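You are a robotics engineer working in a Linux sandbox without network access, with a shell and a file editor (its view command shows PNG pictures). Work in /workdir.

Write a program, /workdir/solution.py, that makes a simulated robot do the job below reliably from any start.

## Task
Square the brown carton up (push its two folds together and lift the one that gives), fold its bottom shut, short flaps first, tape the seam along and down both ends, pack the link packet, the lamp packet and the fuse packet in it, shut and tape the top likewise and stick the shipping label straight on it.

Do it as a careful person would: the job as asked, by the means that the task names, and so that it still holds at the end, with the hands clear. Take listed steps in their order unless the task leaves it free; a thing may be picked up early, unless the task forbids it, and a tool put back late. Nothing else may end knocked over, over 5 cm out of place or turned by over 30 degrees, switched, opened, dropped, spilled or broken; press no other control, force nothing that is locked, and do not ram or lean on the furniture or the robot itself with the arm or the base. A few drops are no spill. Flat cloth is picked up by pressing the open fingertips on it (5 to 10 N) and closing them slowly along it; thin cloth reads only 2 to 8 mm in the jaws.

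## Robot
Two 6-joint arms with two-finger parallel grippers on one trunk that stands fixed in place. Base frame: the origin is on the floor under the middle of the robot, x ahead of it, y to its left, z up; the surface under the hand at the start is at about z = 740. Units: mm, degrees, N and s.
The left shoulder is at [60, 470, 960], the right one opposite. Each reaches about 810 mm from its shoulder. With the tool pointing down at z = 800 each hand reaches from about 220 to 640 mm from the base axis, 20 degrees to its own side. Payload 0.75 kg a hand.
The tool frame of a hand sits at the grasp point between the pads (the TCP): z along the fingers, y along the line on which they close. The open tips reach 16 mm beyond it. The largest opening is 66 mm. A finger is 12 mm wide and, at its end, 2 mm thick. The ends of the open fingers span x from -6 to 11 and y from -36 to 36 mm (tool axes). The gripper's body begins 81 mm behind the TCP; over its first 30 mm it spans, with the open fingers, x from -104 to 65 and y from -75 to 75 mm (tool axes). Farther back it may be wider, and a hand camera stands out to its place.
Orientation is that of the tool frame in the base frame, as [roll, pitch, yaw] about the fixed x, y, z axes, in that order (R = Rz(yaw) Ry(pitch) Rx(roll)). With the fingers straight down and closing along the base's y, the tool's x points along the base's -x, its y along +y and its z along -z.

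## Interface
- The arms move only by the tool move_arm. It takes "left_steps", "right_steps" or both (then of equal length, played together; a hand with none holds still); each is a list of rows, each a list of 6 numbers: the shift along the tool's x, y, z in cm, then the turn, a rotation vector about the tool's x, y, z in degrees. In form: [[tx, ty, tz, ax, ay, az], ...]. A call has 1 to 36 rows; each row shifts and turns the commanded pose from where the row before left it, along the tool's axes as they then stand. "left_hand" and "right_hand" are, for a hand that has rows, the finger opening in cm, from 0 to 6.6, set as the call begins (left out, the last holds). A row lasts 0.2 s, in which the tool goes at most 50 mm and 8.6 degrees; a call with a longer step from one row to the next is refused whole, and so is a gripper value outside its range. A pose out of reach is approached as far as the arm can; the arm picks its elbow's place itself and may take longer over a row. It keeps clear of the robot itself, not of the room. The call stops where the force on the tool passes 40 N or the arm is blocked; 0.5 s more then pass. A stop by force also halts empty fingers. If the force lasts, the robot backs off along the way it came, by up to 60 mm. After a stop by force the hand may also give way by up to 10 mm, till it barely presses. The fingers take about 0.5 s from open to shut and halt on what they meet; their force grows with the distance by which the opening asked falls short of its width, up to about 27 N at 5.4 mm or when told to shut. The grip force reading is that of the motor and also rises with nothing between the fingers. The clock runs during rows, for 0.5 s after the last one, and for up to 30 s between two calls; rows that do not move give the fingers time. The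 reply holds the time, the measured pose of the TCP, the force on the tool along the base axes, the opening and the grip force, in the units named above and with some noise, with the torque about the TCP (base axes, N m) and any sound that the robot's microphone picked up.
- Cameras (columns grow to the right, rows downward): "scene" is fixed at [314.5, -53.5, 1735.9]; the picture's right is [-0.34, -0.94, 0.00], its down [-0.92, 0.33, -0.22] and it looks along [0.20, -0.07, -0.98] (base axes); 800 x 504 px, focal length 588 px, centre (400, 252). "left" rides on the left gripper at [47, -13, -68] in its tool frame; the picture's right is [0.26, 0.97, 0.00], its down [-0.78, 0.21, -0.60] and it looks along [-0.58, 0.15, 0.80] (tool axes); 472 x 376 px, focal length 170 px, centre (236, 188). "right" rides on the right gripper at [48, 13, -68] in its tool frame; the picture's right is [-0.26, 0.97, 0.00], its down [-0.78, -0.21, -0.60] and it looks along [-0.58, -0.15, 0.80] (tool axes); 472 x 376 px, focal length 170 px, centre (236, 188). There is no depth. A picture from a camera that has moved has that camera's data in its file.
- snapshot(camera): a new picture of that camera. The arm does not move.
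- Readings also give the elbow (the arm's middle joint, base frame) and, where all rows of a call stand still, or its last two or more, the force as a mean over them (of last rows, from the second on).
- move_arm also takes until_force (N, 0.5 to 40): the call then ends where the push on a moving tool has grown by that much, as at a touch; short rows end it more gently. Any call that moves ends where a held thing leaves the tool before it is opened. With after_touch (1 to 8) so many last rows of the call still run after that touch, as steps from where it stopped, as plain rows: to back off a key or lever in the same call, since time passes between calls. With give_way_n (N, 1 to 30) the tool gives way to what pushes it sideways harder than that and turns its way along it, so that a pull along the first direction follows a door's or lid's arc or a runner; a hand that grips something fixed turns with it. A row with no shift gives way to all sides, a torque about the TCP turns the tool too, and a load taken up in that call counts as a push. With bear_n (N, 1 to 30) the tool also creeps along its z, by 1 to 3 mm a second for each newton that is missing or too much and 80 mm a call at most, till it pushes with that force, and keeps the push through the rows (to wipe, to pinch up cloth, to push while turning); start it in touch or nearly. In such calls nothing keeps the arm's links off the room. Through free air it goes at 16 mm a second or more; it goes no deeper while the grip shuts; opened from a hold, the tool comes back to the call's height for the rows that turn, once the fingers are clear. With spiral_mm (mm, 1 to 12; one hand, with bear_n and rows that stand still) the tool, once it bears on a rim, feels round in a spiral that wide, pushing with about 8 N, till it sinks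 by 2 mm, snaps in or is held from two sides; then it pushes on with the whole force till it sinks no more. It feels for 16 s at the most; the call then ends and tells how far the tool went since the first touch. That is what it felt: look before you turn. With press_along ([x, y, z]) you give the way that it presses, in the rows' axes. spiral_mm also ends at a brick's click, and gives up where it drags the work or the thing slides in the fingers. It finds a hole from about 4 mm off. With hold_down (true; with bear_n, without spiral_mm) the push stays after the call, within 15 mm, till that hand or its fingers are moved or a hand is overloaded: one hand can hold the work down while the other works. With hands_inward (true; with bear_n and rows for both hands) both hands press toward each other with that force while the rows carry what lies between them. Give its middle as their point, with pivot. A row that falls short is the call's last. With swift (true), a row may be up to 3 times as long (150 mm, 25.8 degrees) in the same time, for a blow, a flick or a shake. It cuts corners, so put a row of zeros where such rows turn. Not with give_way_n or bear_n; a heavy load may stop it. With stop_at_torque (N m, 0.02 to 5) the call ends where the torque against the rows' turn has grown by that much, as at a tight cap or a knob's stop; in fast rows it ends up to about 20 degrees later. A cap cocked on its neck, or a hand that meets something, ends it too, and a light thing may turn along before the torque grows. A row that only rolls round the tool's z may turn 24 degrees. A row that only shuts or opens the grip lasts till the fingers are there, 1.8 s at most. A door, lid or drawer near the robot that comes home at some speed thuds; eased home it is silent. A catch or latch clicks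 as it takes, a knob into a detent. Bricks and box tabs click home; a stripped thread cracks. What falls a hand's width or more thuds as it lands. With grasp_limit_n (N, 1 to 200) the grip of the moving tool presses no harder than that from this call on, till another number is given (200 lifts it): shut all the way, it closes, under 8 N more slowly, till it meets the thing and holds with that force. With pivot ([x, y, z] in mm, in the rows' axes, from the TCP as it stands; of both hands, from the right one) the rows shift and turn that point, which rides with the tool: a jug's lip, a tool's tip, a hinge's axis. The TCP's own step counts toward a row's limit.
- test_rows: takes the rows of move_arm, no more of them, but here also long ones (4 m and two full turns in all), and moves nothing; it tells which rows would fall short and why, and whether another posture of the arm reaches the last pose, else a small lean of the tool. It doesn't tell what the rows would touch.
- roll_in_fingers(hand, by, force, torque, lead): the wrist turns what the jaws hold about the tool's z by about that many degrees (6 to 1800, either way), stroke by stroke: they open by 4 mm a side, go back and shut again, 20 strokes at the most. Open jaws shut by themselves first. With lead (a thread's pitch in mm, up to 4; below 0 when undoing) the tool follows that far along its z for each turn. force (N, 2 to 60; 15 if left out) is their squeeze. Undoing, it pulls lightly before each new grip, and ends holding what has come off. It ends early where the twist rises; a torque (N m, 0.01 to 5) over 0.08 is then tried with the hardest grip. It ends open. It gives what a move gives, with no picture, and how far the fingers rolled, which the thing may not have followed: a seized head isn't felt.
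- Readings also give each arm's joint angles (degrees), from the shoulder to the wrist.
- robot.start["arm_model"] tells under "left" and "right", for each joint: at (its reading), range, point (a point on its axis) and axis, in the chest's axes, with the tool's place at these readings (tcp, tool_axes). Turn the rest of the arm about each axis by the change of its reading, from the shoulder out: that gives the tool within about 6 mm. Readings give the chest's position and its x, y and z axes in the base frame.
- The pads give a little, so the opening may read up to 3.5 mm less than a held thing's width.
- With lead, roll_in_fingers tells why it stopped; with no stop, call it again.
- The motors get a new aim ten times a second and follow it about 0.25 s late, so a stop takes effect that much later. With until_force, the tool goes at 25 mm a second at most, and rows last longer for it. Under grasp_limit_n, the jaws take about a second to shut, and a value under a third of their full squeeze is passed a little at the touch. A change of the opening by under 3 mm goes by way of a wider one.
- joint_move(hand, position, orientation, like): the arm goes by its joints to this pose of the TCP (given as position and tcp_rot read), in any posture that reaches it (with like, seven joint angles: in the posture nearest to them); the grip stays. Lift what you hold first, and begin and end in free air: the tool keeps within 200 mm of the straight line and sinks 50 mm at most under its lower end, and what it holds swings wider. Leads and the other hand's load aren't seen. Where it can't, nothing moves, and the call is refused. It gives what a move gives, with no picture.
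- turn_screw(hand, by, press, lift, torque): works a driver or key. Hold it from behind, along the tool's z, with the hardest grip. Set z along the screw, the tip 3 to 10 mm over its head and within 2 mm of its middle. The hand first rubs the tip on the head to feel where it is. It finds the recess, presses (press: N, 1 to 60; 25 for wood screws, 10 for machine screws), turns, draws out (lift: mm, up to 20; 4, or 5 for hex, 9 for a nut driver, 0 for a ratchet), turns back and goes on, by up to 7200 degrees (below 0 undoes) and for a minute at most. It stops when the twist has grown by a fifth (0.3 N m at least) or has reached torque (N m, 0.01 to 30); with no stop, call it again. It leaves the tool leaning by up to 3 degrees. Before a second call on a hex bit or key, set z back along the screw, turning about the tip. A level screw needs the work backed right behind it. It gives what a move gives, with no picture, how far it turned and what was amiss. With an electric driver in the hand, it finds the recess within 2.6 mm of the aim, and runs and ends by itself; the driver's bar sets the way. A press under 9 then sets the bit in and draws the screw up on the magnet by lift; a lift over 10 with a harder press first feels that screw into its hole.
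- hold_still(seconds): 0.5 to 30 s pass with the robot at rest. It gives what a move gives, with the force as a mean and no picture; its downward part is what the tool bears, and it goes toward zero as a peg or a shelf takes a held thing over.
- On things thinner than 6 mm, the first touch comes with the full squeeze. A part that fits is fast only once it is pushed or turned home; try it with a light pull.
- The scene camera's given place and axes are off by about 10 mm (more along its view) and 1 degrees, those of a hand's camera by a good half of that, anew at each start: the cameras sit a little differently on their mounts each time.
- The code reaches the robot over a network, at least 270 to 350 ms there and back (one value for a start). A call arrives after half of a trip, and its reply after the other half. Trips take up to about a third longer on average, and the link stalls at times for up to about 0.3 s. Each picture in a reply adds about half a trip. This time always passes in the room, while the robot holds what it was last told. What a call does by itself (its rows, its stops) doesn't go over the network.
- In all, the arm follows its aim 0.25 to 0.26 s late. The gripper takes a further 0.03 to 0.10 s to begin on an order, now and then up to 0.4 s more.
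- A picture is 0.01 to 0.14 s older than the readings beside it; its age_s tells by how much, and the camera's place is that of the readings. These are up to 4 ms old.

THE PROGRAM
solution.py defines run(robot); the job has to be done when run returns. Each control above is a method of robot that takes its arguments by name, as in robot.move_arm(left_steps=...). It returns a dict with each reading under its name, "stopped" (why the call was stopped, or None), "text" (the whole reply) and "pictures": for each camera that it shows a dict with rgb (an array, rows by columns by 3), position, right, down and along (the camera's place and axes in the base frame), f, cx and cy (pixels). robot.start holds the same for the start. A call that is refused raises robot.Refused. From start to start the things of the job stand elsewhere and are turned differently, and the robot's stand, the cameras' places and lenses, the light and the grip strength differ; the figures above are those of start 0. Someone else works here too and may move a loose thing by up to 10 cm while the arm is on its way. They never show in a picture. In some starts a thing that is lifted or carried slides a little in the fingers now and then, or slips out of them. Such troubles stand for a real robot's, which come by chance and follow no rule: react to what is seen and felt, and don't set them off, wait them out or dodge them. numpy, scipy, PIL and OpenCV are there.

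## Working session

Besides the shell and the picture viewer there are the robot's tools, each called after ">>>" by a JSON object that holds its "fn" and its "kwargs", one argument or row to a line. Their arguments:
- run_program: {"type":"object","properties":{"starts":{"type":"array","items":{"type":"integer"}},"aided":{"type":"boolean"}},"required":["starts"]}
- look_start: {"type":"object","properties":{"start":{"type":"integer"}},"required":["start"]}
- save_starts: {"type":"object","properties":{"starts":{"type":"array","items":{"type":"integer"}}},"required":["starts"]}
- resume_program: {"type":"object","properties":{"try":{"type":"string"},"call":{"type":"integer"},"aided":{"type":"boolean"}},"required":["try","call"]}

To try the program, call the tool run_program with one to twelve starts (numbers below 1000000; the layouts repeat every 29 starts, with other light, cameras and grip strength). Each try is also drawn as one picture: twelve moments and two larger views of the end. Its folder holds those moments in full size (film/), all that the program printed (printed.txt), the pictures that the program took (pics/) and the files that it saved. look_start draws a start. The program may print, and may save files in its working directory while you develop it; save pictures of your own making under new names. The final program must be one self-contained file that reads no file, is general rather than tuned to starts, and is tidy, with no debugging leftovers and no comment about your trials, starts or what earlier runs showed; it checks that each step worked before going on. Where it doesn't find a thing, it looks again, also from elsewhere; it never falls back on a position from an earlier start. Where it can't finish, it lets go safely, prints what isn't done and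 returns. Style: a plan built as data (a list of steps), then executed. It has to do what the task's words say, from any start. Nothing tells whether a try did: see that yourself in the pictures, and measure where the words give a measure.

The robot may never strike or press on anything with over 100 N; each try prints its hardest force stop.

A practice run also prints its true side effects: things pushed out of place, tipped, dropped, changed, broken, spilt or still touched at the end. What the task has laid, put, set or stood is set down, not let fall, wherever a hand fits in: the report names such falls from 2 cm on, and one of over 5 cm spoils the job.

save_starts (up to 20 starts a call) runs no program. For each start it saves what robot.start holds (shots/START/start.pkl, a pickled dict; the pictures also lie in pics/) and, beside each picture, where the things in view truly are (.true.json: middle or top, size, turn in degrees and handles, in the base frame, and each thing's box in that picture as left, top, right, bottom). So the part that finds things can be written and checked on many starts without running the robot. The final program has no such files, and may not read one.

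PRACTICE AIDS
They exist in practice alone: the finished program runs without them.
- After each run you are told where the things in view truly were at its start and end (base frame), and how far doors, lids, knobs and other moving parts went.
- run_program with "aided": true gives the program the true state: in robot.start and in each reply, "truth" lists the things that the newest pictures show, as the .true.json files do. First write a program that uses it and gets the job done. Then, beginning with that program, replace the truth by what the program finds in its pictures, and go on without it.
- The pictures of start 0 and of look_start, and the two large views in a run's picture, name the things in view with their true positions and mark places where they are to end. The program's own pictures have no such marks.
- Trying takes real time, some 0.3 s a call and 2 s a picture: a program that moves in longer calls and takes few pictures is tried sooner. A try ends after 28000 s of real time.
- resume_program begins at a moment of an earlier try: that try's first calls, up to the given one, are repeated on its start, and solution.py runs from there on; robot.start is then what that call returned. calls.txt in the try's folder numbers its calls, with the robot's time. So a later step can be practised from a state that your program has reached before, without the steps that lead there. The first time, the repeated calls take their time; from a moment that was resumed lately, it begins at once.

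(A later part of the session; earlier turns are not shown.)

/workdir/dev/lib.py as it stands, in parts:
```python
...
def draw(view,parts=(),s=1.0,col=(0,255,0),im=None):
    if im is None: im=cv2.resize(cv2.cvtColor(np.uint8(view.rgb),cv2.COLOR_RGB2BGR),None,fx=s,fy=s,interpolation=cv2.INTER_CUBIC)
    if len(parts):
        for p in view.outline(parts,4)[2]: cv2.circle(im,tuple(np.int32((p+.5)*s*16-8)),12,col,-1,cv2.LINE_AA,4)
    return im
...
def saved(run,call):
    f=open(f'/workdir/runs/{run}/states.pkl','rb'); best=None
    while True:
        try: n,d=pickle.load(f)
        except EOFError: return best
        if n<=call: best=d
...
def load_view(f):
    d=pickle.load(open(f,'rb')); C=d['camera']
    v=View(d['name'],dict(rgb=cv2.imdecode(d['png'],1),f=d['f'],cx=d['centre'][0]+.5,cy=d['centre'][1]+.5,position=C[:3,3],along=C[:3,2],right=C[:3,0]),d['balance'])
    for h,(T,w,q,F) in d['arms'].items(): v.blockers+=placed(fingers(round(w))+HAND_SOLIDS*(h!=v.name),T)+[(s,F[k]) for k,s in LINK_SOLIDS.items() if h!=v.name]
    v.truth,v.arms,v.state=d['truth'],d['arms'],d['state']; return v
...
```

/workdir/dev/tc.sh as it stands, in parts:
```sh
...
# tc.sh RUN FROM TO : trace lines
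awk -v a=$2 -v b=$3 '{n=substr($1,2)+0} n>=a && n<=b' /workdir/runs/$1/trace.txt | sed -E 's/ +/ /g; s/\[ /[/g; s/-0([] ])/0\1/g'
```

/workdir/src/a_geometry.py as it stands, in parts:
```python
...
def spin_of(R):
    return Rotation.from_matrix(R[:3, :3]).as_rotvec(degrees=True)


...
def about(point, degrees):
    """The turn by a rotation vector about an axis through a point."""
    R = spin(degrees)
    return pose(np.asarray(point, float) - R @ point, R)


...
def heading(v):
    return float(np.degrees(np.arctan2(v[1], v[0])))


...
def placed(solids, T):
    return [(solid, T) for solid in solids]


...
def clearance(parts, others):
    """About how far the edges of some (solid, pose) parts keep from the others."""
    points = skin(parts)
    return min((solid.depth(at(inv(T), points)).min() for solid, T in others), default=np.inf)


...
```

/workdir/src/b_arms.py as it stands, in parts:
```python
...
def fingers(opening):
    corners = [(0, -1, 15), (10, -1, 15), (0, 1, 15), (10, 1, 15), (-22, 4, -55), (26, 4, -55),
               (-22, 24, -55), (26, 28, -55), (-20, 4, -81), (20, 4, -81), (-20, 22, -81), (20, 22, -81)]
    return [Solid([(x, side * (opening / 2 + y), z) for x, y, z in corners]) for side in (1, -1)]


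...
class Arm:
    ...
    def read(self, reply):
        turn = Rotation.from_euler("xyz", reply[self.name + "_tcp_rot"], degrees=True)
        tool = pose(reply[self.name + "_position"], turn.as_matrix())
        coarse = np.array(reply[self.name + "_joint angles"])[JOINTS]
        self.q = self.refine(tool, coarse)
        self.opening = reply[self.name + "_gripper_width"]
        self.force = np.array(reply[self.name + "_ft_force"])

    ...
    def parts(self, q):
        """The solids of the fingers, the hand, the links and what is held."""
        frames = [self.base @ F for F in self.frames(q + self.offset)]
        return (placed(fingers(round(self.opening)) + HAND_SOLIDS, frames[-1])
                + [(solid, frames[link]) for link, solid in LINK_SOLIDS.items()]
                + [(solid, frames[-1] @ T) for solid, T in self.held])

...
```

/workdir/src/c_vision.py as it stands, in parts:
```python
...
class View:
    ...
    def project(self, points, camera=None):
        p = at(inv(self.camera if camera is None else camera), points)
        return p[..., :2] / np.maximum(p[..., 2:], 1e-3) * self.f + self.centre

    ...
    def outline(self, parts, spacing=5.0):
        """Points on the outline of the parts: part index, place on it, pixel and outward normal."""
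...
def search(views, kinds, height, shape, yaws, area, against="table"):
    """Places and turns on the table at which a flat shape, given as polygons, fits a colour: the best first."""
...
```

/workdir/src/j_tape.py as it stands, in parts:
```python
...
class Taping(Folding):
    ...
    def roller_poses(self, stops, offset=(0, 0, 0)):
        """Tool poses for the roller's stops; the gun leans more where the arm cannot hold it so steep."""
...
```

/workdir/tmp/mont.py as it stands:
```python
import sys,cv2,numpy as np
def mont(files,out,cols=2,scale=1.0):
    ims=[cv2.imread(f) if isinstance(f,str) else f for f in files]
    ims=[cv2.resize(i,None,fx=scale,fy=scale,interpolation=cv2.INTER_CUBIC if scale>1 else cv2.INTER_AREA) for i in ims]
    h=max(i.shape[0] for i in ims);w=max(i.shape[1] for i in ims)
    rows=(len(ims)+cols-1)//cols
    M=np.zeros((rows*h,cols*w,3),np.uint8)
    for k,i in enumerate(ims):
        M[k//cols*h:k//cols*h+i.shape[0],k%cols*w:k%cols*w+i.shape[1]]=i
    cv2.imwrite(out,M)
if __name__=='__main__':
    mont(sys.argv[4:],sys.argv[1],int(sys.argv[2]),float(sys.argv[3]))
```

```bash
cd /workdir && for d in runs/058_* runs/055_*; do echo "== $d"; grep -E "roll \((-114, -55|-82, 14)" $d/log.txt | sed -E 's/ +/ /g; s/\. / /g; s/\.\]/]/g; s/\[ /[/g; s/ \]/]/g; s/-0([] ])/0\1/g; s/roll \(-114[^)]*\)/W/; s/roll \(-82[^)]*\)/  T/; s/off \[[^]]*\]//; s/nom \[[^]]*\]//' | cut -c1-120; done
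```

```text
== runs/058_start10
[204] W  miss [-3 2 -3] roller [-116 2 -62] lean 13 side 0  w23.5 F[11 22 1] c[368 -182 -91]
[206]   T  miss [-1 5 1] roller [-86 2 12] lean 26 side 0  w22.9 F[8 8 8] c[368 -182 -91]
[459] W  miss [-3 -3 -2] roller [-114 -7 -60] lean 13 side -2  w23.5 F[7 19 -2] c[364 -178 -93]
[461]   T  miss [-5 3 0] roller [-88 2 11] lean 27 side -1  w22.9 F[9 9 7] c[364 -178 -93]
[563] W  miss [-4 -1 0] roller [-114 -3 -57] lean 13 side -1  w23.3 F[8 18 -2] c[355 -178 -91]
[565]   T  miss [0 3 0] roller [-84 6 12] lean 26 side 0  w22.7 F[9 8 4] c[354 -178 -92]
== runs/058_start11
[272] W  miss [1 -4 -4] roller [-114 9 -60] lean 13 side 0  w25.2 F[8 21 2] c[365 -175 -90]
[274]   T  miss [2 3 -1] roller [-74 21 12] lean 26 side 2  w22.8 F[4 5 1] c[365 -176 -90]
== runs/058_start12
[232] W  miss [0 -1 -1] roller [-114 3 -57] lean 13 side 0  w23.9 F[5 15 -4] c[351 -182 -92]
[234]   T  miss [3 4 -1] roller [-79 12 11] lean 26 side 1  w22.7 F[10 7 8] c[351 -182 -92]
== runs/058_start15
[267] W  miss [-6 -3 -5] roller [-115 -18 -61] lean 13 side -4  w23.3 F[8 21 0] c[382 -176 -91]
[269]   T  miss [-35 -26 -16] roller [-127 -18 -1] lean 29 side -6  w23.7 F[12 28 -3] c[364 -182 -92]
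== runs/058_start16
[246] W  miss [5 -1 -2] roller [-115 -1 -58] lean 14 side 0  w25.5 F[4 13 -4] c[360 -180 -91]
[248]   T  miss [-2 2 -1] roller [-77 11 12] lean 27 side 2  w22.9 F[10 9 5] c[359 -180 -91]
[491] W  miss [4 2 -6] roller [-113 -12 -61] lean 12 side -3  w25.5 F[9 19 -1] c[353 -178 -94]
[493]   T  miss [-7 3 -2] roller [-93 2 12] lean 28 side 0  w24.8 F[10 11 3] c[353 -178 -94]
[555] W  miss [4 0 -4] roller [-114 -13 -59] lean 13 side -3  w25.2 F[9 17 -1] c[354 -176 -91]
[557]   T  miss [-8 2 -2] roller [-96 -2 13] lean 29 side -1  w25.2 F[10 12 3] c[352 -176 -92]
[620] W  miss [4 1 0] roller [-115 -3 -56] lean 13 side -1  w25.2 F[5 14 -5] c[349 -178 -91]
[622]   T  miss [-5 4 -1] roller [-85 11 13] lean 27 side 2  w23.3 F[7 9 -2] c[349 -178 -91]
== runs/058_start17
[248] W  miss [-3 1 1] roller [-114 7 -54] lean 13 side 1  w23.1 F[10 22 1] c[363 -183 -92]
[250]   T  miss [6 1 -1] roller [-78 10 12] lean 26 side 2  w22.8 F[7 6 8] c[363 -183 -92]
[493] W  miss [-5 1 -2] roller [-115 1 -57] lean 13 side -1  w23.1 F[7 16 -6] c[360 -180 -95]
[495]   T  miss [-3 3 -2] roller [-86 7 12] lean 27 side 1  w22.8 F[9 10 4] c[359 -181 -95]
[652] W  miss [-3 -2 -4] roller [-114 -14 -58] lean 12 side -4  w23.5 F[5 17 -5] c[354 -178 -91]
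[654]   T  miss [-25 -18 -10] roller [-125 -10 8] lean 31 side -1  w26.2 F[12 26 -6] c[352 -179 -92]
== runs/058_start18
[187] W  miss [-1 0 -2] roller [-114 -2 -56] lean 13 side -1  w24.0 F[10 19 -1] c[381 -178 -93]
[189]   T  miss [1 1 -2] roller [-79 5 12] lean 26 side 1  w22.6 F[8 6 7] c[381 -178 -94]
[444] W  miss [-2 -2 0] roller [-115 -3 -59] lean 12 side -1  w23.2 F[9 20 -1] c[371 -173 -94]
[446]   T  miss [-8 -2 1] roller [-97 -1 12] lean 28 side -1  w22.8 F[8 9 4] c[370 -174 -95]
== runs/058_start29
[244] W  miss [-3 -3 -1] roller [-114 -7 -55] lean 13 side -2  w24.0 F[8 20 -2] c[378 -183 -91]
[246]   T  miss [0 0 -2] roller [-77 10 12] lean 25 side 1  w22.6 F[8 7 6] c[378 -183 -91]
[498] W  miss [-6 -1 -3] roller [-114 -2 -58] lean 12 side -1  w23.4 F[4 15 -6] c[372 -182 -94]
[500]   T  miss [-29 -15 -9] roller [-122 -1 7] lean 30 side -1  w24.4 F[13 25 -5] c[362 -186 -94]
[559] W  miss [-5 -3 -2] roller [-113 -6 -56] lean 12 side -2  w23.6 F[6 17 -4] c[368 -180 -92]
[561]   T  miss [0 4 -2] roller [-81 13 12] lean 26 side 1  w22.6 F[9 8 5] c[367 -180 -92]
== runs/058_start3
== runs/058_start34
[274] W  miss [6 0 -1] roller [-114 4 -57] lean 14 side 0  w25.8 F[8 19 2] c[358 -177 -90]
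[276]   T  miss [-2 -1 -1] roller [-78 10 12] lean 27 side 2  w23.1 F[9 8 6] c[358 -177 -90]
== runs/058_start4
[251] W  miss [0 2 0] roller [-115 3 -52] lean 13 side 0  w24.4 F[9 20 1] c[374 -181 -93]
[253]   T  miss [2 0 -4] roller [-78 15 12] lean 26 side 4  w22.9 F[7 8 3] c[375 -182 -93]
[328] W  miss [3 3 1] roller [-115 -2 -53] lean 14 side -2  w25.0 F[-4 3 -8] c[372 -181 -93]
[330]   T  miss [-9 2 -2] roller [-87 7 14] lean 28 side 0  w23.4 F[12 13 5] c[369 -181 -93]
[593] W  miss [-7 0 1] roller [-115 10 -53] lean 12 side 3  w22.9 F[9 23 2] c[370 -203 -91]
[595]   T  miss [0 2 -2] roller [-87 23 13] lean 27 side 5  w22.9 F[8 6 6] c[368 -204 -92]
[693] W  miss [1 1 -6] roller [-114 0 -59] lean 13 side -1  w24.2 F[6 16 -5] c[369 -178 -92]
[695]   T  miss [-8 3 -3] roller [-87 9 13] lean 27 side 1  w23.1 F[10 12 4] c[367 -179 -94]
[811] W  miss [1 0 -5] roller [-115 -1 -60] lean 13 side -1  w24.4 F[9 19 -2] c[365 -179 -93]
[813]   T  miss [-5 1 -2] roller [-84 10 13] lean 27 side 0  w22.9 F[9 9 3] c[361 -180 -95]
== runs/058_start7
[237] W  miss [-2 -1 -1] roller [-115 3 -55] lean 13 side 0  w23.9 F[11 23 2] c[378 -183 -94]
[239]   T  miss [1 2 -2] roller [-81 8 12] lean 27 side 1  w22.7 F[8 7 8] c[378 -183 -94]
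== runs/055_start1
== runs/055_start2
[217] W  miss [-1 -3 -6] roller [-115 -5 -64] lean 12 side -1  w23.2 F[11 22 1] c[357 -183 -92]
[219]   T  miss [-9 -6 -1] roller [-100 -1 12] lean 28 side -1  w23.0 F[8 10 7] c[353 -186 -93]
[466] W  miss [-1 -1 -4] roller [-114 -4 -59] lean 12 side -1  w23.2 F[9 21 -1] c[350 -181 -95]
[468]   T  miss [-6 -8 -2] roller [-101 1 11] lean 27 side -2  w23.0 F[2 6 3] c[335 -188 -98]
== runs/055_start3
== runs/055_start5
== runs/055_start8
[246] W  miss [-2 -1 -1] roller [-115 -1 -57] lean 13 side -1  w23.0 F[12 21 1] c[370 -197 -92]
[248]   T  miss [-3 0 -1] roller [-89 11 12] lean 27 side 2  w22.7 F[10 9 5] c[370 -197 -92]
[484] W  miss [-4 -1 1] roller [-114 -2 -54] lean 13 side -1  w23.4 F[10 20 -1] c[373 -194 -95]
[486]   T  miss [-1 2 -2] roller [-89 11 12] lean 27 side 1  w22.7 F[9 8 3] c[370 -197 -97]
== runs/055_start9
[232] W  miss [0 3 -3] roller [-116 2 -58] lean 12 side 0  w23.4 F[8 17 -1] c[358 -187 -92]
[234]   T  miss [-4 5 -2] roller [-87 5 12] lean 27 side 1  w22.8 F[10 10 6] c[358 -187 -92]
[482] W  miss [-3 -2 2] roller [-116 -6 -53] lean 13 side -1  w23.6 F[9 19 -2] c[349 -179 -97]
[484]   T  miss [4 -1 -1] roller [-84 8 11] lean 26 side 1  w22.8 F[5 4 6] c[342 -183 -98]
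```

```bash
cd /workdir && cat > tmp/t_edge.py <<'E'
import sys; sys.path.insert(0,'/workdir/dev')
from lib import *
ims=[]
for run,call in [('058_start15',269),('058_start29',500),('058_start17',654),('058_start29',561),('058_start10',206),('058_start18',446)]:
    d=saved(run,call); L,R=d['arms']['left'],d['arms']['right']
    lp=L.parts(L.q); rp=R.parts(R.q)
    M=np.array([[min(clearance([a],[b]),clearance([b],[a])) for a in lp] for b in rp]); i=np.dstack(np.unravel_index(np.argsort(M.ravel()),M.shape))[0][:4]
    print(run,call,[(int(r),int(l),int(M[r,l])) for r,l in i], R.q, R.q-R.goal)
    f=glob.glob(f'/workdir/runs/{run}/pics/*scene.png'); 
print(sorted(os.listdir('/workdir/runs/058_start15/pics'))[-10:])
E
python tmp/t_edge.py; grep -n snapshot runs/058_start15/calls.txt | awk '{print NR, $0}' | sed -n '/:27[0-9] /p' | head -3
```

```text
058_start15 269 [(12, 1, 3), (12, 2, 5), (10, 2, 11), (12, 0, 13)] [46.5 -0.8 81.1  0.7 70.3 56. ] [ 3.1  2.5  0.1  1.  -1.   7. ]
058_start29 500 [(12, 2, 1), (12, 1, 1), (10, 2, 7), (12, 0, 13)] [37.5  5.9 82.6 18.1 77.9 42.2] [ 2.7  1.6  0.1  1.1 -2.3  3.3]
058_start17 654 [(12, 1, -2), (12, 2, -1), (12, 0, 4), (10, 2, 4)] [41.   5.5 82.9 17.  78.8 38. ] [ 2.5  1.9 -0.   1.5 -1.6  2.5]
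058_start29 561 [(12, 0, -6), (12, 1, -5), (11, 0, -3), (11, 1, 0)] [34.5  5.7 81.  18.1 81.8 37.1] [-0.   0.3 -0.1 -0.2 -0.4  0.5]
058_start10 206 [(12, 1, -6), (12, 0, -1), (11, 0, 0), (11, 1, 1)] [36.1  7.2 65.2 17.7 92.6 37.8] [ 0.1  0.7 -1.3 -0.4  0.2  0.8]
058_start18 446 [(12, 1, -6), (12, 0, -5), (11, 0, -2), (11, 1, 1)] [39.1  4.6 81.8 11.2 77.5 43.5] [ 0.5 -0.2  0.4  0.3 -1.   1.8]
['477_left.json', '477_left.png', '478_right.json', '478_right.png', '485_scene.json', '485_scene.png', '486_left.json', '486_left.png', '487_right.json', '487_right.png']
105 270:270 495.9 s snapshot
106 279:279 519.7 s snapshot
```

```bash
cd /workdir && cat > tmp/t_edge2.py <<'E'
import sys; sys.path.insert(0,'/workdir/dev')
from lib import *
ims=[]
for run,call in [('058_start15',270),('058_start29',501),('058_start17',655),('058_start29',562)]:
    im=cv2.imread(f'/workdir/runs/{run}/pics/{call}_scene.png'); d=saved(run,call)
    v=load_view(sorted(glob.glob(f'/workdir/runs/{run}/v1*_scene.pkl'))[0]); R=d['arms']['right']
    c=v.project(at(R.now,R.spot)); s=5
    im=cv2.warpAffine(im,np.array([[s,0,300-s*c[0]],[0,s,250-s*c[1]]]),(600,500),flags=cv2.INTER_CUBIC)
    ims.append(np.uint8(255*(im/255.)**.55))
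mont(ims,'/workdir/tmp/m.png',2)
E
python tmp/t_edge2.py
```

```text
[ WARN:0@0.349] global loadsave.cpp:275 findDecoder imread_('/workdir/runs/058_start29/pics/501_scene.png'): can't open/read file: check file path/integrity
Traceback (most recent call last):
  File "/workdir/tmp/t_edge2.py", line 8, in <module>
    im=cv2.warpAffine(im,np.array([[s,0,300-s*c[0]],[0,s,250-s*c[1]]]),(600,500),flags=cv2.INTER_CUBIC)
cv2.error: OpenCV(4.12.0) /io/opencv/modules/imgproc/src/imgwarp.cpp:2720: error: (-215:Assertion failed) src.cols > 0 && src.rows > 0 in function 'warpAffine'
```

View /workdir/tmp/m.png

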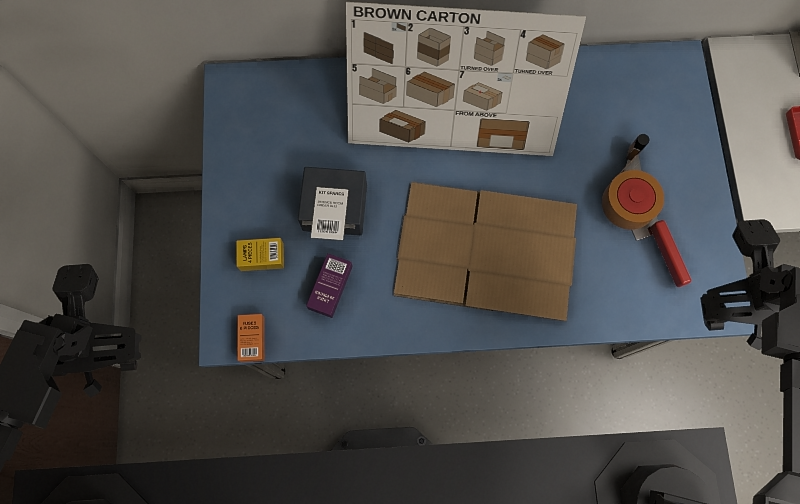

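```bash
cd /workdir && cat > tmp/t_edge3.py <<'E'
import sys; sys.path.insert(0,'/workdir/dev')
from lib import *
from scipy.spatial import cKDTree
def dense(solid,n={}):
    if id(solid) not in n:
        h=ConvexHull(solid.points); P=[]
        for s in h.simplices:
            a,b,c=h.points[s]; k=int(max(np.linalg.norm(a-b),np.linalg.norm(a-c),np.linalg.norm(b-c))/3)+1
            P+=[a+(b-a)*i/k+(c-a)*j/k for i in range(k+1) for j in range(k+1-i)]
        n[id(solid)]=np.unique(np.round(np.array(P)/1.5)*1.5,axis=0)
    return n[id(solid)]
def dist(a,b):
    return cKDTree(at(a[1],dense(a[0]))).query(at(b[1],dense(b[0])))[0].min()
def job(run,call):
    b=Job.__new__(Job); b.__dict__.update(saved(run,call)); return b
if __name__=='__main__':
  for run,call in [('058_start15',269),('058_start29',500),('058_start17',654),('058_start29',561),('058_start10',206),('058_start18',446),('055_start2',219)]:
    b=job(run,call); L,R=b.left,b.right
    lp=placed(fingers(0)+HAND_SOLIDS,L.aimed)
    z=(inv(b.rim)@L.aimed)[:3,2]; print(run,call,'slant',round(heading(z)),'carton',b.carton[:3],'swing',spin_of(b.roller)[1].round())
    o=[]
    for stop,tool in zip(UP_THE_FIRST_END,b.roller_poses(UP_THE_FIRST_END)):
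        G=tool@about(PIVOT,-X*np.degrees(stop[5]/232))@R.held[0][1]
        o.append([int(min(dist((g,G),l) for g in (PLATE,TAPE_ROLL,ROLLER))) for l in (lp[1],lp[2],lp[4],lp[5])])
    G=R.now@about(PIVOT,-X*8)@R.held[0][1]; lp=placed(fingers(0)+HAND_SOLIDS,L.now)
    print('   ',o,'now',[int(min(dist((g,G),l) for g in (PLATE,TAPE_ROLL,ROLLER))) for l in (lp[1],lp[2],lp[4],lp[5])])
E
python tmp/t_edge3.py
```

```text
058_start15 269 slant 76 carton [ 380.8 -180.4  -91.3] swing 22.0
    [[30, 15, 42, 82], [12, 5, 41, 60], [11, 4, 42, 54], [10, 4, 43, 54], [7, 4, 44, 50], [2, 4, 46, 40], [0, 3, 55, 24]] now [20, 5, 37, 62]
058_start29 500 slant 74 carton [ 376.1 -182.3  -93.4] swing 2.0
    [[31, 16, 36, 84], [14, 1, 37, 63], [14, 1, 38, 57], [14, 1, 39, 57], [11, 1, 40, 54], [4, 1, 41, 45], [0, 1, 50, 27]] now [20, 1, 33, 62]
058_start17 654 slant 74 carton [ 346.9 -179.6  -91.2] swing -2.0
    [[30, 16, 38, 83], [14, 4, 40, 63], [13, 4, 41, 57], [13, 4, 42, 57], [10, 4, 43, 53], [3, 4, 45, 44], [0, 4, 53, 27]] now [11, 0, 30, 55]
058_start29 561 slant 74 carton [ 372.4 -180.   -91.4] swing 1.0
    [[31, 16, 38, 83], [14, 3, 39, 63], [14, 3, 40, 57], [13, 3, 41, 57], [11, 3, 42, 53], [4, 3, 44, 44], [0, 3, 52, 27]] now [0, 9, 55, 35]
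058_start10 206 slant 76 carton [ 359.7 -183.5  -90.5] swing -1.0
    [[35, 19, 44, 87], [17, 6, 45, 66], [18, 6, 46, 60], [18, 6, 46, 60], [15, 6, 47, 56], [7, 6, 47, 48], [0, 6, 53, 30]] now [5, 11, 56, 39]
058_start18 446 slant 76 carton [ 371.5 -172.   -93.9] swing 4.0
    [[30, 15, 43, 82], [14, 5, 44, 62], [13, 5, 44, 56], [13, 5, 45, 55], [10, 5, 45, 52], [4, 5, 47, 42], [0, 4, 55, 25]] now [1, 4, 50, 35]
055_start2 219 slant 75 carton [ 351.7 -183.4  -92.7] swing -1.0
    [[34, 18, 44, 86], [18, 8, 46, 66], [18, 8, 46, 60], [18, 8, 47, 60], [15, 8, 47, 56], [8, 8, 48, 47], [0, 8, 55, 31]] now [4, 5, 47, 40]
```

```bash
cd /workdir && cat > tmp/t_edge2.py <<'E'
import sys; sys.path.insert(0,'/workdir/dev')
from lib import *
ims=[]
for run,call in [('058_start15',270),('058_start15',268),('058_start18',190),('058_start18',188)]:
    im=cv2.imread(f'/workdir/runs/{run}/pics/{call}_scene.png'); d=saved(run,call)
    v=load_view(sorted(glob.glob(f'/workdir/runs/{run}/v1*_scene.pkl'))[0]); R=d['arms']['right']; L=d['arms']['left']
    c=v.project(at(L.now,[0,0,-60])); s=4
    im=cv2.warpAffine(im,np.array([[s,0,300-s*c[0]],[0,s,250-s*c[1]]]),(600,500),flags=cv2.INTER_CUBIC)
    im=np.uint8(255*(im/255.)**.5)
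    for p in v.outline(L.parts(L.q)[2:3],3)[2]: cv2.circle(im,tuple(np.int32((p-c)*s+(300,250))),1,(0,255,0),-1)
    ims.append(im)
mont(ims,'/workdir/tmp/m.png',2)
E
python tmp/t_edge2.py; ls runs/058_start15/v2[34]*; ls runs/058_start18/v16*
```

```text
runs/058_start15/v230_left.pkl
runs/058_start15/v241_scene.pkl
runs/058_start15/v242_right.pkl
runs/058_start15/v246_scene.pkl
runs/058_start15/v247_right.pkl
runs/058_start18/v163_scene.pkl
runs/058_start18/v164_right.pkl
runs/058_start18/v168_scene.pkl
runs/058_start18/v169_right.pkl[ WARN:0@0.367] global loadsave.cpp:275 findDecoder imread_('/workdir/runs/058_start15/pics/268_scene.png'): can't open/read file: check file path/integrity
Traceback (most recent call last):
  File "/workdir/tmp/t_edge2.py", line 8, in <module>
    im=cv2.warpAffine(im,np.array([[s,0,300-s*c[0]],[0,s,250-s*c[1]]]),(600,500),flags=cv2.INTER_CUBIC)
cv2.error: OpenCV(4.12.0) /io/opencv/modules/imgproc/src/imgwarp.cpp:2720: error: (-215:Assertion failed) src.cols > 0 && src.rows > 0 in function 'warpAffine'
```

View /workdir/tmp/m.png

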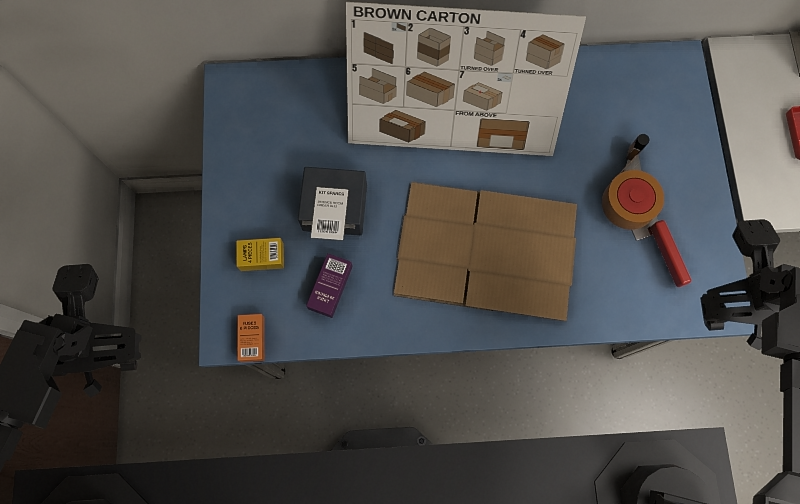

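```bash
cd /workdir && rm tmp/m.png; cat > tmp/t_edge2.py <<'E'
import sys; sys.path.insert(0,'/workdir/dev')
from lib import *
ims=[]
for f in ['058_start15/v241_scene','058_start15/v242_right','058_start18/v163_scene','058_start18/v164_right']:
    v=load_view(f'/workdir/runs/{f}.pkl'); T=v.arms['left'][0]
    c=v.project(at(T,[0,0,-60])); s=4
    im=cv2.warpAffine(draw(v),np.array([[s,0,300-s*c[0]],[0,s,250-s*c[1]]]),(600,500),flags=cv2.INTER_CUBIC)
    im=np.uint8(255*(im/255.)**.5); v.blockers=[]
    for p in v.outline([(HAND_SOLIDS[0],T)],3)[2]: cv2.circle(im,tuple(np.int32((p-c)*s+(300,250))),1,(0,255,0),-1)
    ims.append(im)
mont(ims,'/workdir/tmp/m.png',2)
E
python tmp/t_edge2.py
```

```text
(no output)
```

View /workdir/tmp/m.png

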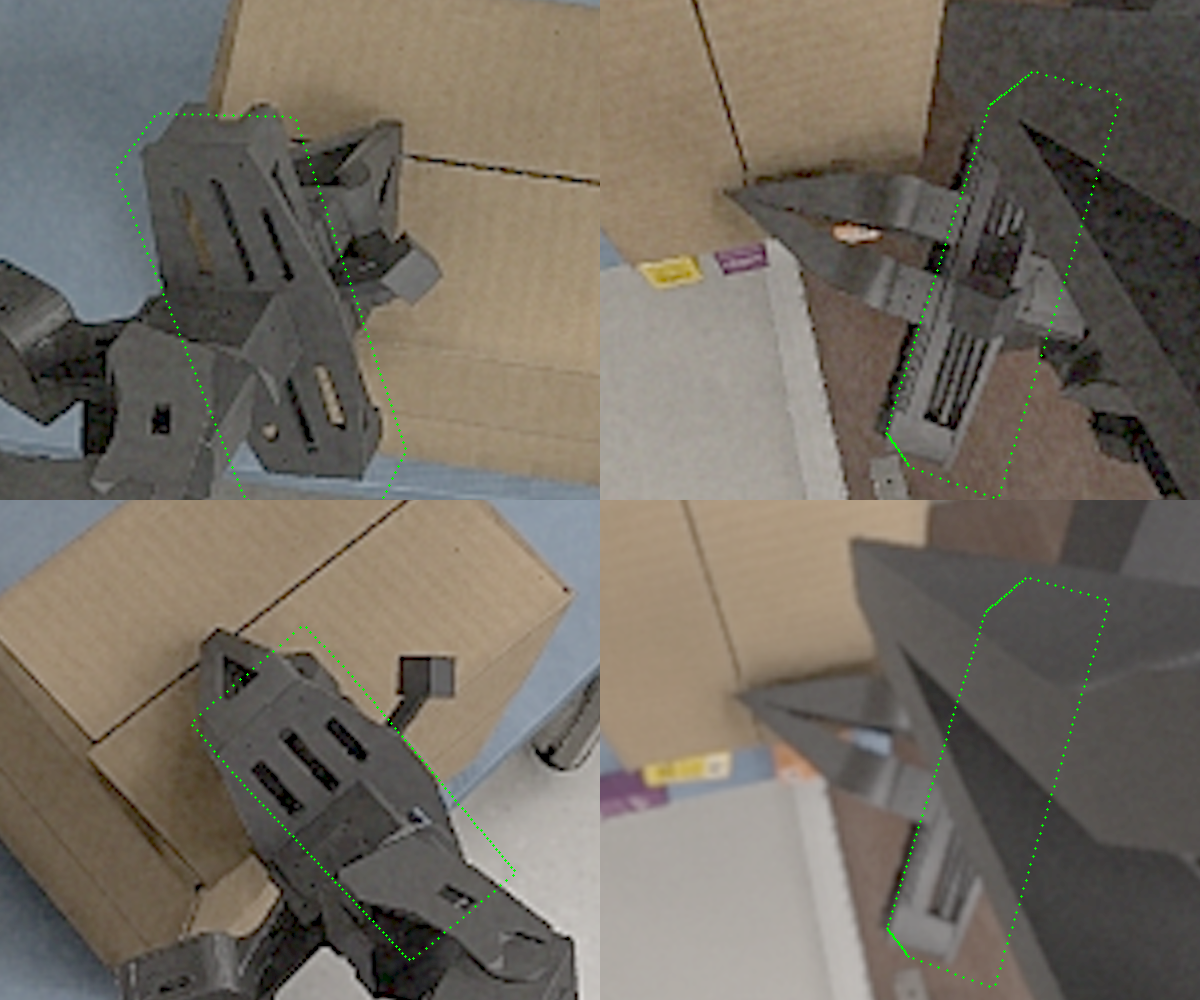

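```bash
cd /workdir && cat > dev/tapes.py <<'E'
import sys,re,glob
for d in [d for a in sys.argv[1:] for d in sorted(glob.glob(f'/workdir/runs/{a}*'))]:
    L=open(d+'/log.txt').read().split('DO lay_tape')[1:]
    for blk in L:
        o=d.split('/')[-1].replace('_start','/')+' '+blk.split()[1]+':'
        for l in blk.split('\n'):
            if l.startswith(('STEP','DO stand')): break
            m=re.search(r'roll \((-?\d+), (-?\d+).*roller \[(.*?)\] lean (\S+) side (\S+)',l)
            if m and int(m[1]) not in(-128,220):
                p=[int(float(v)) for v in m[3].split()]; o+=f" {'W' if int(m[1])<-110 else 'T' if int(m[1])<0 else 'E' if int(m[1])>120 else 'L'}{p[1]:+d}/{int(float(m[5])):+d}"
            elif 'heard' in l: o+=' '+''.join(w.strip()[0].replace('s','S') for w in l.split(':')[1].split(','))
            elif l.startswith('Trying'): o+=' !'+l.split(': ')[-1][:28]
        print(o)
E
python dev/tapes.py 055 058
```

```text
055/2 210: W-5/-1 rrr T-1/-1 rrrrrr E-2/-1 r L-5/-1 r L-6/-1 S
055/2 458: r W-4/-1 rSrrr T+1/-2 rrrrrr E+2/-1 r L+1/-1 r L-1/-2 S
055/8 237: W-1/-1 rr T+11/+2 r rrrrr E+13/+2 r L+4/+3 r L+6/+4 S
055/8 475: r W-2/-1 Srr T+11/+1 r rrrrr E+11/+1 r L+6/+0 rSr L+10/+1 S
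055/9 223: W+2/+0 rr T+5/+1 r rrrrr E+2/+2 r L-3/+1 r L+0/+2 S
055/9 473: r W-6/-1 Srrr T+8/+1 rrrrrr E+6/+0 r L+0/-1 rSr L+4/+0 S
058/10 195: W+2/+0 rrr T+2/+0 rrrrrr E+6/+0 r L-1/-2 rr L+2/-2 S
058/10 450: r W-7/-2 Srrr T+2/-1 rrrrrr E-1/-1 r !out of reach. S
058/10 554: r W-3/-1 Srrr T+6/+0 rrrrr E+1/+0 !out of reach. S
058/11 264: W+9/+0 r T+21/+2
058/12 223: W+3/+0 rrr T+12/+1 rrrrr E+5/+2 r L+2/+1 r L+4/+1 S
058/15 259: W-18/-4 rr T-18/-6 !the roller does not get over S
058/16 237: W-1/+0 rrr T+11/+2 rrrrr E+9/+2 r L+4/+1 r L+11/+2 S
058/16 483: r W-12/-3 rSrr T+2/+0 r !out of reach. S
058/16 546: r W-13/-3 Srr T-2/-1 r !out of reach. r S
058/16 611: r W-3/-1 Srrr T+11/+2 !out of reach. r S
058/17 240: W+7/+1 rrrr T+10/+2 rrrrr E+11/+2 r L+7/+1 r L+11/+2 S
058/17 484: r W+1/-1 Srr T+7/+1 r rrrrr E+11/+1 !out of reach. S
058/17 644: r W-14/-4 Srr T-10/-1 !the roller does not get over r S
058/18 178: W-2/-1 rrr T+5/+1 rrrrr E+8/+0 r L+0/-1 r L+5/+0 S
058/18 435: r W-3/-1 Srrr T-1/-1 rrrrrr E+2/-1 r L+3/-1 rSr L+2/-1 S
058/29 235: W-7/-2 rrr T+10/+1 rrrrr E+6/+0 r L+3/-1 r L+8/-1 S
058/29 489: r W-2/-1 Srr T-1/-1 !the roller does not get over r S
058/29 550: r W-6/-2 Srrr T+13/+1 rrrrr E+9/+0 r L+4/-1 rSr L+7/-1 S
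058/34 265: W+4/+0 rrr T+10/+2 rrrrr E+10/+2 r L+6/+1 r L+14/+3 S
058/4 242: r W+3/+0 rrr T+15/+4 Sr E+12/+4 L+4/+2 r L+15/+3 S !tape is missing along the se
058/4 320: W-2/-2 rrr T+7/+0 r rrrrr E+5/+1 L+1/+0 r L+9/+1 S
058/4 584: W+10/+3 r T+23/+5 S E+22/+5 L+21/+6 L+20/+5 !the flaps have come open.
058/4 685: r W+0/-1 rSrrr T+9/+1 r rrrrr E+7/+2 r !out of reach. S
058/4 803: r W-1/-1 rSrrr T+10/+0 rrrrr E+10/+2 !out of reach. S
058/7 228: W+3/+0 rrrr T+8/+1
```

```bash
cd /workdir && rm tmp/m.png; cat > tmp/t_gv.py <<'E'
import sys; sys.path.insert(0,'/workdir/dev')
from lib import *
ims=[]
for run,call in [('058_start15',259),('058_start15',263),('058_start16',487),('058_start10',454),('058_start17',648),('058_start17',646)]:
    v=load_view(f'/workdir/runs/{run}/v{call}_right.pkl'); v.blockers=[]; R=saved(run,call+1)['arms']['right']; T=v.arms['right'][0]
    im=draw(v,[(s,T@P) for s,P in R.held],2.4)[:520,230:900]
    ims.append(np.uint8(255*(im/255.)**.7))
mont(ims,'/workdir/tmp/m.png',3)
E
python tmp/t_gv.py
```

```text
(no output)
```

View /workdir/tmp/m.png

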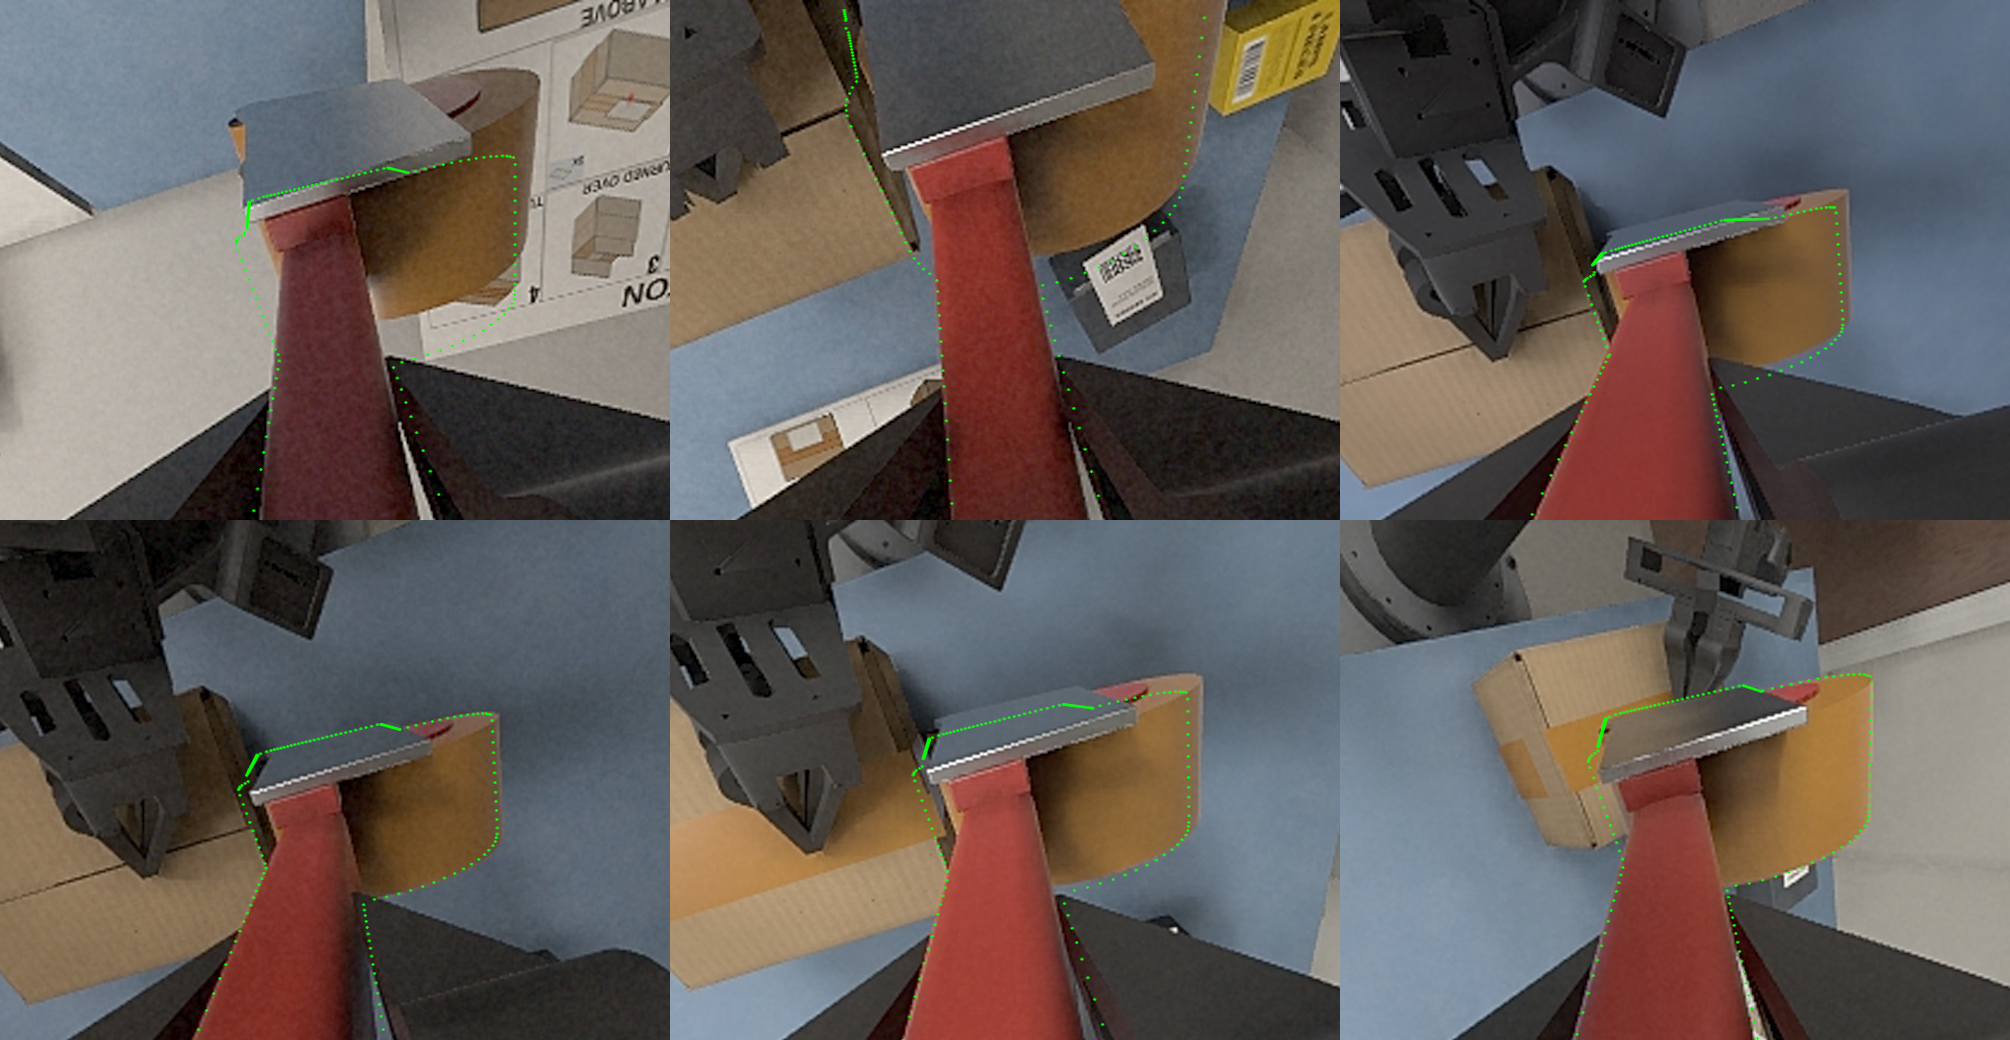

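```bash
cd /workdir && cat src/c_vision.py
```

```text
# ---------------------------------------------------------------- seeing

# Colours as (log red/green, log blue/green), less those of the blue table: pale end, deep end, spread.
COLOURS = {"table": ((0.0, 0.0), (-0.01, 0.01), 0.15), "grey": ((0.2, -0.21), (0.21, -0.22), 0.12),
           "card": ((0.38, -0.49), (0.43, -0.57), 0.145), "tape": ((0.52, -0.78), (0.66, -1.25), 0.125),
           "fuse": ((0.65, -0.7), (0.77, -0.9), 0.13), "lamp": ((0.35, -1.0), (0.39, -2.0), 0.17),
           "link": ((0.58, 0.13), (0.9, 0.45), 0.22), "red": ((0.85, -0.22), (1.7, -0.42), 0.22)}


def camera_pose(picture):
    return pose(picture["position"], aim(picture["along"], x=np.array(picture["right"])))


def sample(image, pixels):
    pixels = np.clip(np.nan_to_num(pixels, nan=-9), -9, 9999).astype(np.float32)
    return cv2.remap(image, pixels[..., 0], pixels[..., 1], cv2.INTER_LINEAR, borderMode=cv2.BORDER_CONSTANT)


class View:
    """A picture, its camera, and what colour each pixel has."""

    def __init__(self, name, picture, balance=None):
        self.name = name
        self.rgb = picture["rgb"].astype(np.float32)
        self.f, self.centre = picture["f"], np.array([picture["cx"], picture["cy"]]) - 0.5
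        self.size = np.array(self.rgb.shape[1::-1])
        self.given = self.camera = camera_pose(picture)
        self.q, self.blockers, self.maps = None, [], {}
        log = np.log(cv2.GaussianBlur(self.rgb, (0, 0), 0.7) + 4)
        tone = np.dstack([log[..., 0] - log[..., 1], log[..., 2] - log[..., 1], log.max(2)])
        self.balance = np.array([-0.16, 0.15, 4.65]) if balance is None else balance
        for spread in (0.16, 0.08, 0.05):
            blue = (np.linalg.norm(tone[..., :2] - self.balance[:2], axis=2) < spread) & (tone[..., 2] > 3.9)
            if blue.sum() > 3000:
                self.balance = np.median(tone[blue], 0)
        self.tone = (tone - self.balance).astype(np.float32)

    def shows(self, kinds):
        """For each pixel, from 0 to 1, how much it looks like any of the kinds named."""
        if kinds not in self.maps:
            light = self.tone[..., 2]
            if " " in kinds:
                value = np.max([self.shows(kind) for kind in kinds.split()], 0)
            elif kinds == "white":
                value = self.shows("grey") * np.clip((light - 0.1) / 0.15, 0, 1)
            elif kinds == "dark":
                value = np.clip((-light - 0.35) / 0.2, 0, 1) * (1 - self.shows("card tape link"))
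            else:
                pale, deep, spread = map(np.float32, COLOURS[kinds])
                colour, run = self.tone[..., :2] - pale, deep - pale
                off = np.linalg.norm(colour - np.clip(colour @ run / (run @ run), 0, 1)[..., None] * run, axis=2)
                value = np.clip(2.5 - 2 * off / spread, 0, 1) * np.clip((light + 1.7) / 0.3, 0, 1)
            self.maps[kinds] = value.astype(np.float32)
        return self.maps[kinds]

    def project(self, points, camera=None):
        p = at(inv(self.camera if camera is None else camera), points)
        return p[..., :2] / np.maximum(p[..., 2:], 1e-3) * self.f + self.centre

    def rays(self, pixels):
        flat = np.column_stack([(pixels - self.centre) / self.f, np.ones(len(pixels))])
        return unit(flat) @ self.camera[:3, :3].T

    def holds(self, pixels, margin=3):
        return ((pixels > margin) & (pixels < self.size - 1 - margin)).all(-1)

    def cover(self, parts, scale=1):
        """The pixels that the parts cover, in a picture so many times smaller."""
        mask, back = np.zeros(self.size[::-1] // scale, np.uint8), inv(self.camera)
        for solid, T in parts:
            points = at(back @ T, solid.points)
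            if points[:, 2].min() < 15:
                points = at(back @ T, solid.skin)
                points = points[points[:, 2] > 15]
            if len(points) > 2:
                pixels = (points[:, :2] / points[:, 2:] * self.f + self.centre + 0.5) / scale - 0.5
                cv2.fillConvexPoly(mask, cv2.convexHull(np.int32(pixels * 16)), 1, shift=4)
        return mask

    def votes(self, kinds, against):
        """For each pixel, from -1 to 1, how it speaks for the kinds; 0 where an arm is in the way."""
        if "free" not in self.maps:
            self.maps["free"] = 1 - np.float32(self.cover(self.blockers))
        return (self.shows(kinds) - (self.shows(against) if against else 1 - self.shows(kinds))) * self.maps["free"]

    def outline(self, parts, spacing=5.0):
        """Points on the outline of the parts: part index, place on it, pixel and outward normal."""
        eye, rows = self.camera[:3, 3], [np.zeros((0, 13))]
        for i, (solid, T) in enumerate(parts):
            for a, b in solid.outline(at(inv(T), eye)):
                n = max(1, int(np.linalg.norm(b - a) / spacing))
                local = a + (b - a) * ((np.arange(n) + 0.5) / n)[:, None]
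                inner = local + 0.01 * (solid.points.mean(0) - local)
                rows.append(np.column_stack([np.full(n, i), local, at(T, local),
                                             at(T, local + unit(b - a)), at(T, inner)]))
        rows = np.vstack(rows)
        rows = rows[self.holds(self.project(rows[:, 4:7]))]
        pixel, onward, inner = (self.project(rows[:, k:k + 3]) for k in (4, 7, 10))
        normal = unit(onward - pixel)[:, ::-1] * (1, -1)
        normal *= -np.sign(((inner - pixel) * normal).sum(1))[:, None]
        clear = np.ones(len(rows), bool)
        for out in (0.3, 3.0):
            clear &= np.isinf(cast(parts, eye, self.rays(pixel + out * normal)))
        if self.blockers:
            away = np.linalg.norm(rows[:, 4:7] - eye, axis=1)
            for out in (-4.0, 4.0):
                clear &= cast(self.blockers, eye, self.rays(pixel + out * normal)) > away
        return rows[clear, 0].astype(int), rows[clear, 1:4], pixel[clear], normal[clear]

    def marks(self, parts, inside, outside, reach, spacing=5.0):
        """Where the outline is really seen, within reach pixels: like outline, with the share found."""
        index, local, pixel, normal = self.outline(parts, spacing)
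        if not len(index):
            return index, local, pixel, normal, 0
        along = np.arange(-reach - 4, reach + 4.1, 0.5)
        line = pixel[:, None] + along[None, :, None] * normal[:, None]
        own = sample(self.shows(inside), line)
        other = sample(self.shows(outside) if outside else 1 - self.shows(inside), line)
        k = np.arange(8, len(along) - 8)
        step = np.mean([other[:, k + j] - other[:, k - j] for j in range(1, 7)], 0)
        score = np.minimum(step, np.max([own[:, k - j] for j in range(3, 9)], 0)) - 0.15 * abs(along[k]) / reach
        shift, found = along[k[score.argmax(1)]], score.max(1) > 0.45
        for _ in range(2):
            strip = sample(self.rgb, pixel[:, None] + (shift[:, None] + np.arange(-2.5, 2.6, 0.5))[..., None] * normal[:, None])
            if inside != "white":
                strip = strip - strip.mean(2, keepdims=True)
            change = strip[:, -1:] - strip[:, :1]
            share = ((strip - strip[:, :1]) * change).sum(2) / ((change ** 2).sum(2) + 1e-3)
            shift = shift + np.clip(2.75 - 0.5 * share.sum(1), -1, 1)
        seen = pixel + shift[:, None] * normal
        found &= self.holds(seen)
        return index[found], local[found], seen[found], normal[found], len(found)


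def misses(view, poses, marks, camera=None):
    """Pixels by which the marked outline points miss where they were seen."""
    index, local, seen, normal, _ = marks
    T = np.asarray(poses)[index]
    points = np.einsum("nij,nj->ni", T[:, :3, :3], local) + T[:, :3, 3]
    return ((view.project(points, camera) - seen) * normal).sum(1)


def robust(residual, x, scale, rounds=4):
    """Gauss-Newton steps on pixel misses that heed outliers little; x is in units of its spread."""
    for _ in range(rounds):
        miss = residual(x)
        J = np.column_stack([(residual(x + 1e-3 * e) - miss) * 1e3 for e in np.eye(len(x))])
        weight = 0.15 / scale ** 2 / (1 + (miss / scale) ** 2)
        x = x - np.linalg.solve(J.T @ (J * weight[:, None]) + np.eye(len(x)), J.T @ (weight * miss) + x)
    return x


def fit(views, build, guess, spread, inside, outside="table", reaches=(8, 5, 3)):
    """Fit a model's numbers to its outline; gives the share of the outline that agrees, and them."""
    guess, spread = np.asarray(guess, float), np.asarray(spread, float)
    x = np.zeros(len(guess))
    for reach in reaches:
        marks = [view.marks(build(guess + x * spread), inside, outside, reach) for view in views]

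        def residual(x, marks=marks):
            poses = [T for _, T in build(guess + x * spread)]
            return np.concatenate([misses(view, poses, m) for view, m in zip(views, marks)])
        x = robust(residual, x, reach / 4, 3)
    return (abs(residual(x)) < 1.5).sum() / max(40, sum(m[-1] for m in marks)), guess + x * spread


def best_fit(views, build, guesses, *how):
    return max((fit(views, build, guess, *how) for guess in guesses), key=lambda found: found[0])


def climb(score, guess, spread):
    """The numbers near a guess that score best."""
    guess, spread = np.asarray(guess, float), np.asarray(spread, float)
    x, best = np.zeros(len(guess)), score(guess)
    for step in (1.0, 1.0, 0.5, 0.5, 0.25, 0.25, 0.12, 0.12):
        for move in np.eye(len(x))[spread > 0] * step:
            for way in (move, -move):
                while (tried := score(guess + (x + way) * spread) - 0.002 * abs(x + way).sum()) > best:
                    x, best = x + way, tried
    return guess + x * spread


def align(views, build, guess, spread, inside, outside):
    """Bring a model's numbers near their true values by what it covers in the pictures."""
    votes = [cv2.resize(view.votes(inside, outside), view.size // 2, interpolation=cv2.INTER_AREA)
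             / (view.cover(build(guess), 2).sum() + 200.0) for view in views]

    def score(numbers):
        parts = build(numbers)
        return sum(vote[view.cover(parts, 2) > 0].sum() for view, vote in zip(views, votes))

    return climb(score, guess, spread)


def search(views, kinds, height, shape, yaws, area, against="table"):
    """Places and turns on the table at which a flat shape, given as polygons, fits a colour: the best first."""
    cell = 4.0
    xs, ys = np.arange(*area[0], cell), np.arange(*area[1], cell)
    grid = np.stack(np.broadcast_arrays(xs[None, :], ys[:, None], TABLE + height), -1)
    votes = np.array([sample(view.votes(kinds, against), view.project(grid)) for view in views])
    evidence = (votes.sum(0) / np.maximum(abs(votes).sum(0), 1)).astype(np.float32)
    half = int(max(np.linalg.norm(p, axis=1).max() for p in shape) / cell) + 5
    scores = []
    for yaw in yaws:
        stamp = np.zeros((2 * half + 1, 2 * half + 1), np.float32)
        for polygon in shape:
            cv2.fillPoly(stamp, [np.int32((polygon @ spin(Z * yaw)[:2, :2].T / cell + half) * 16)], 1, shift=4)
        rim = cv2.dilate(stamp, np.ones((7, 7))) - stamp
        scores.append(cv2.filter2D(evidence, -1, 0.6 * stamp / stamp.sum() - 0.4 * rim / rim.sum(),
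                                   borderType=cv2.BORDER_CONSTANT))
    scores, found = np.array(scores), []
    for _ in range(3):
        turn, row, column = np.unravel_index(scores.argmax(), scores.shape)
        found.append(np.array([xs[column], ys[row], yaws[turn]]))
        scores[:, np.linalg.norm(grid - grid[row, column], axis=2) < 70] = -1
    return found


def oblong(xs, ys):
    return np.array([(xs[0], ys[0]), (xs[1], ys[0]), (xs[1], ys[1]), (xs[0], ys[1])], float)
```

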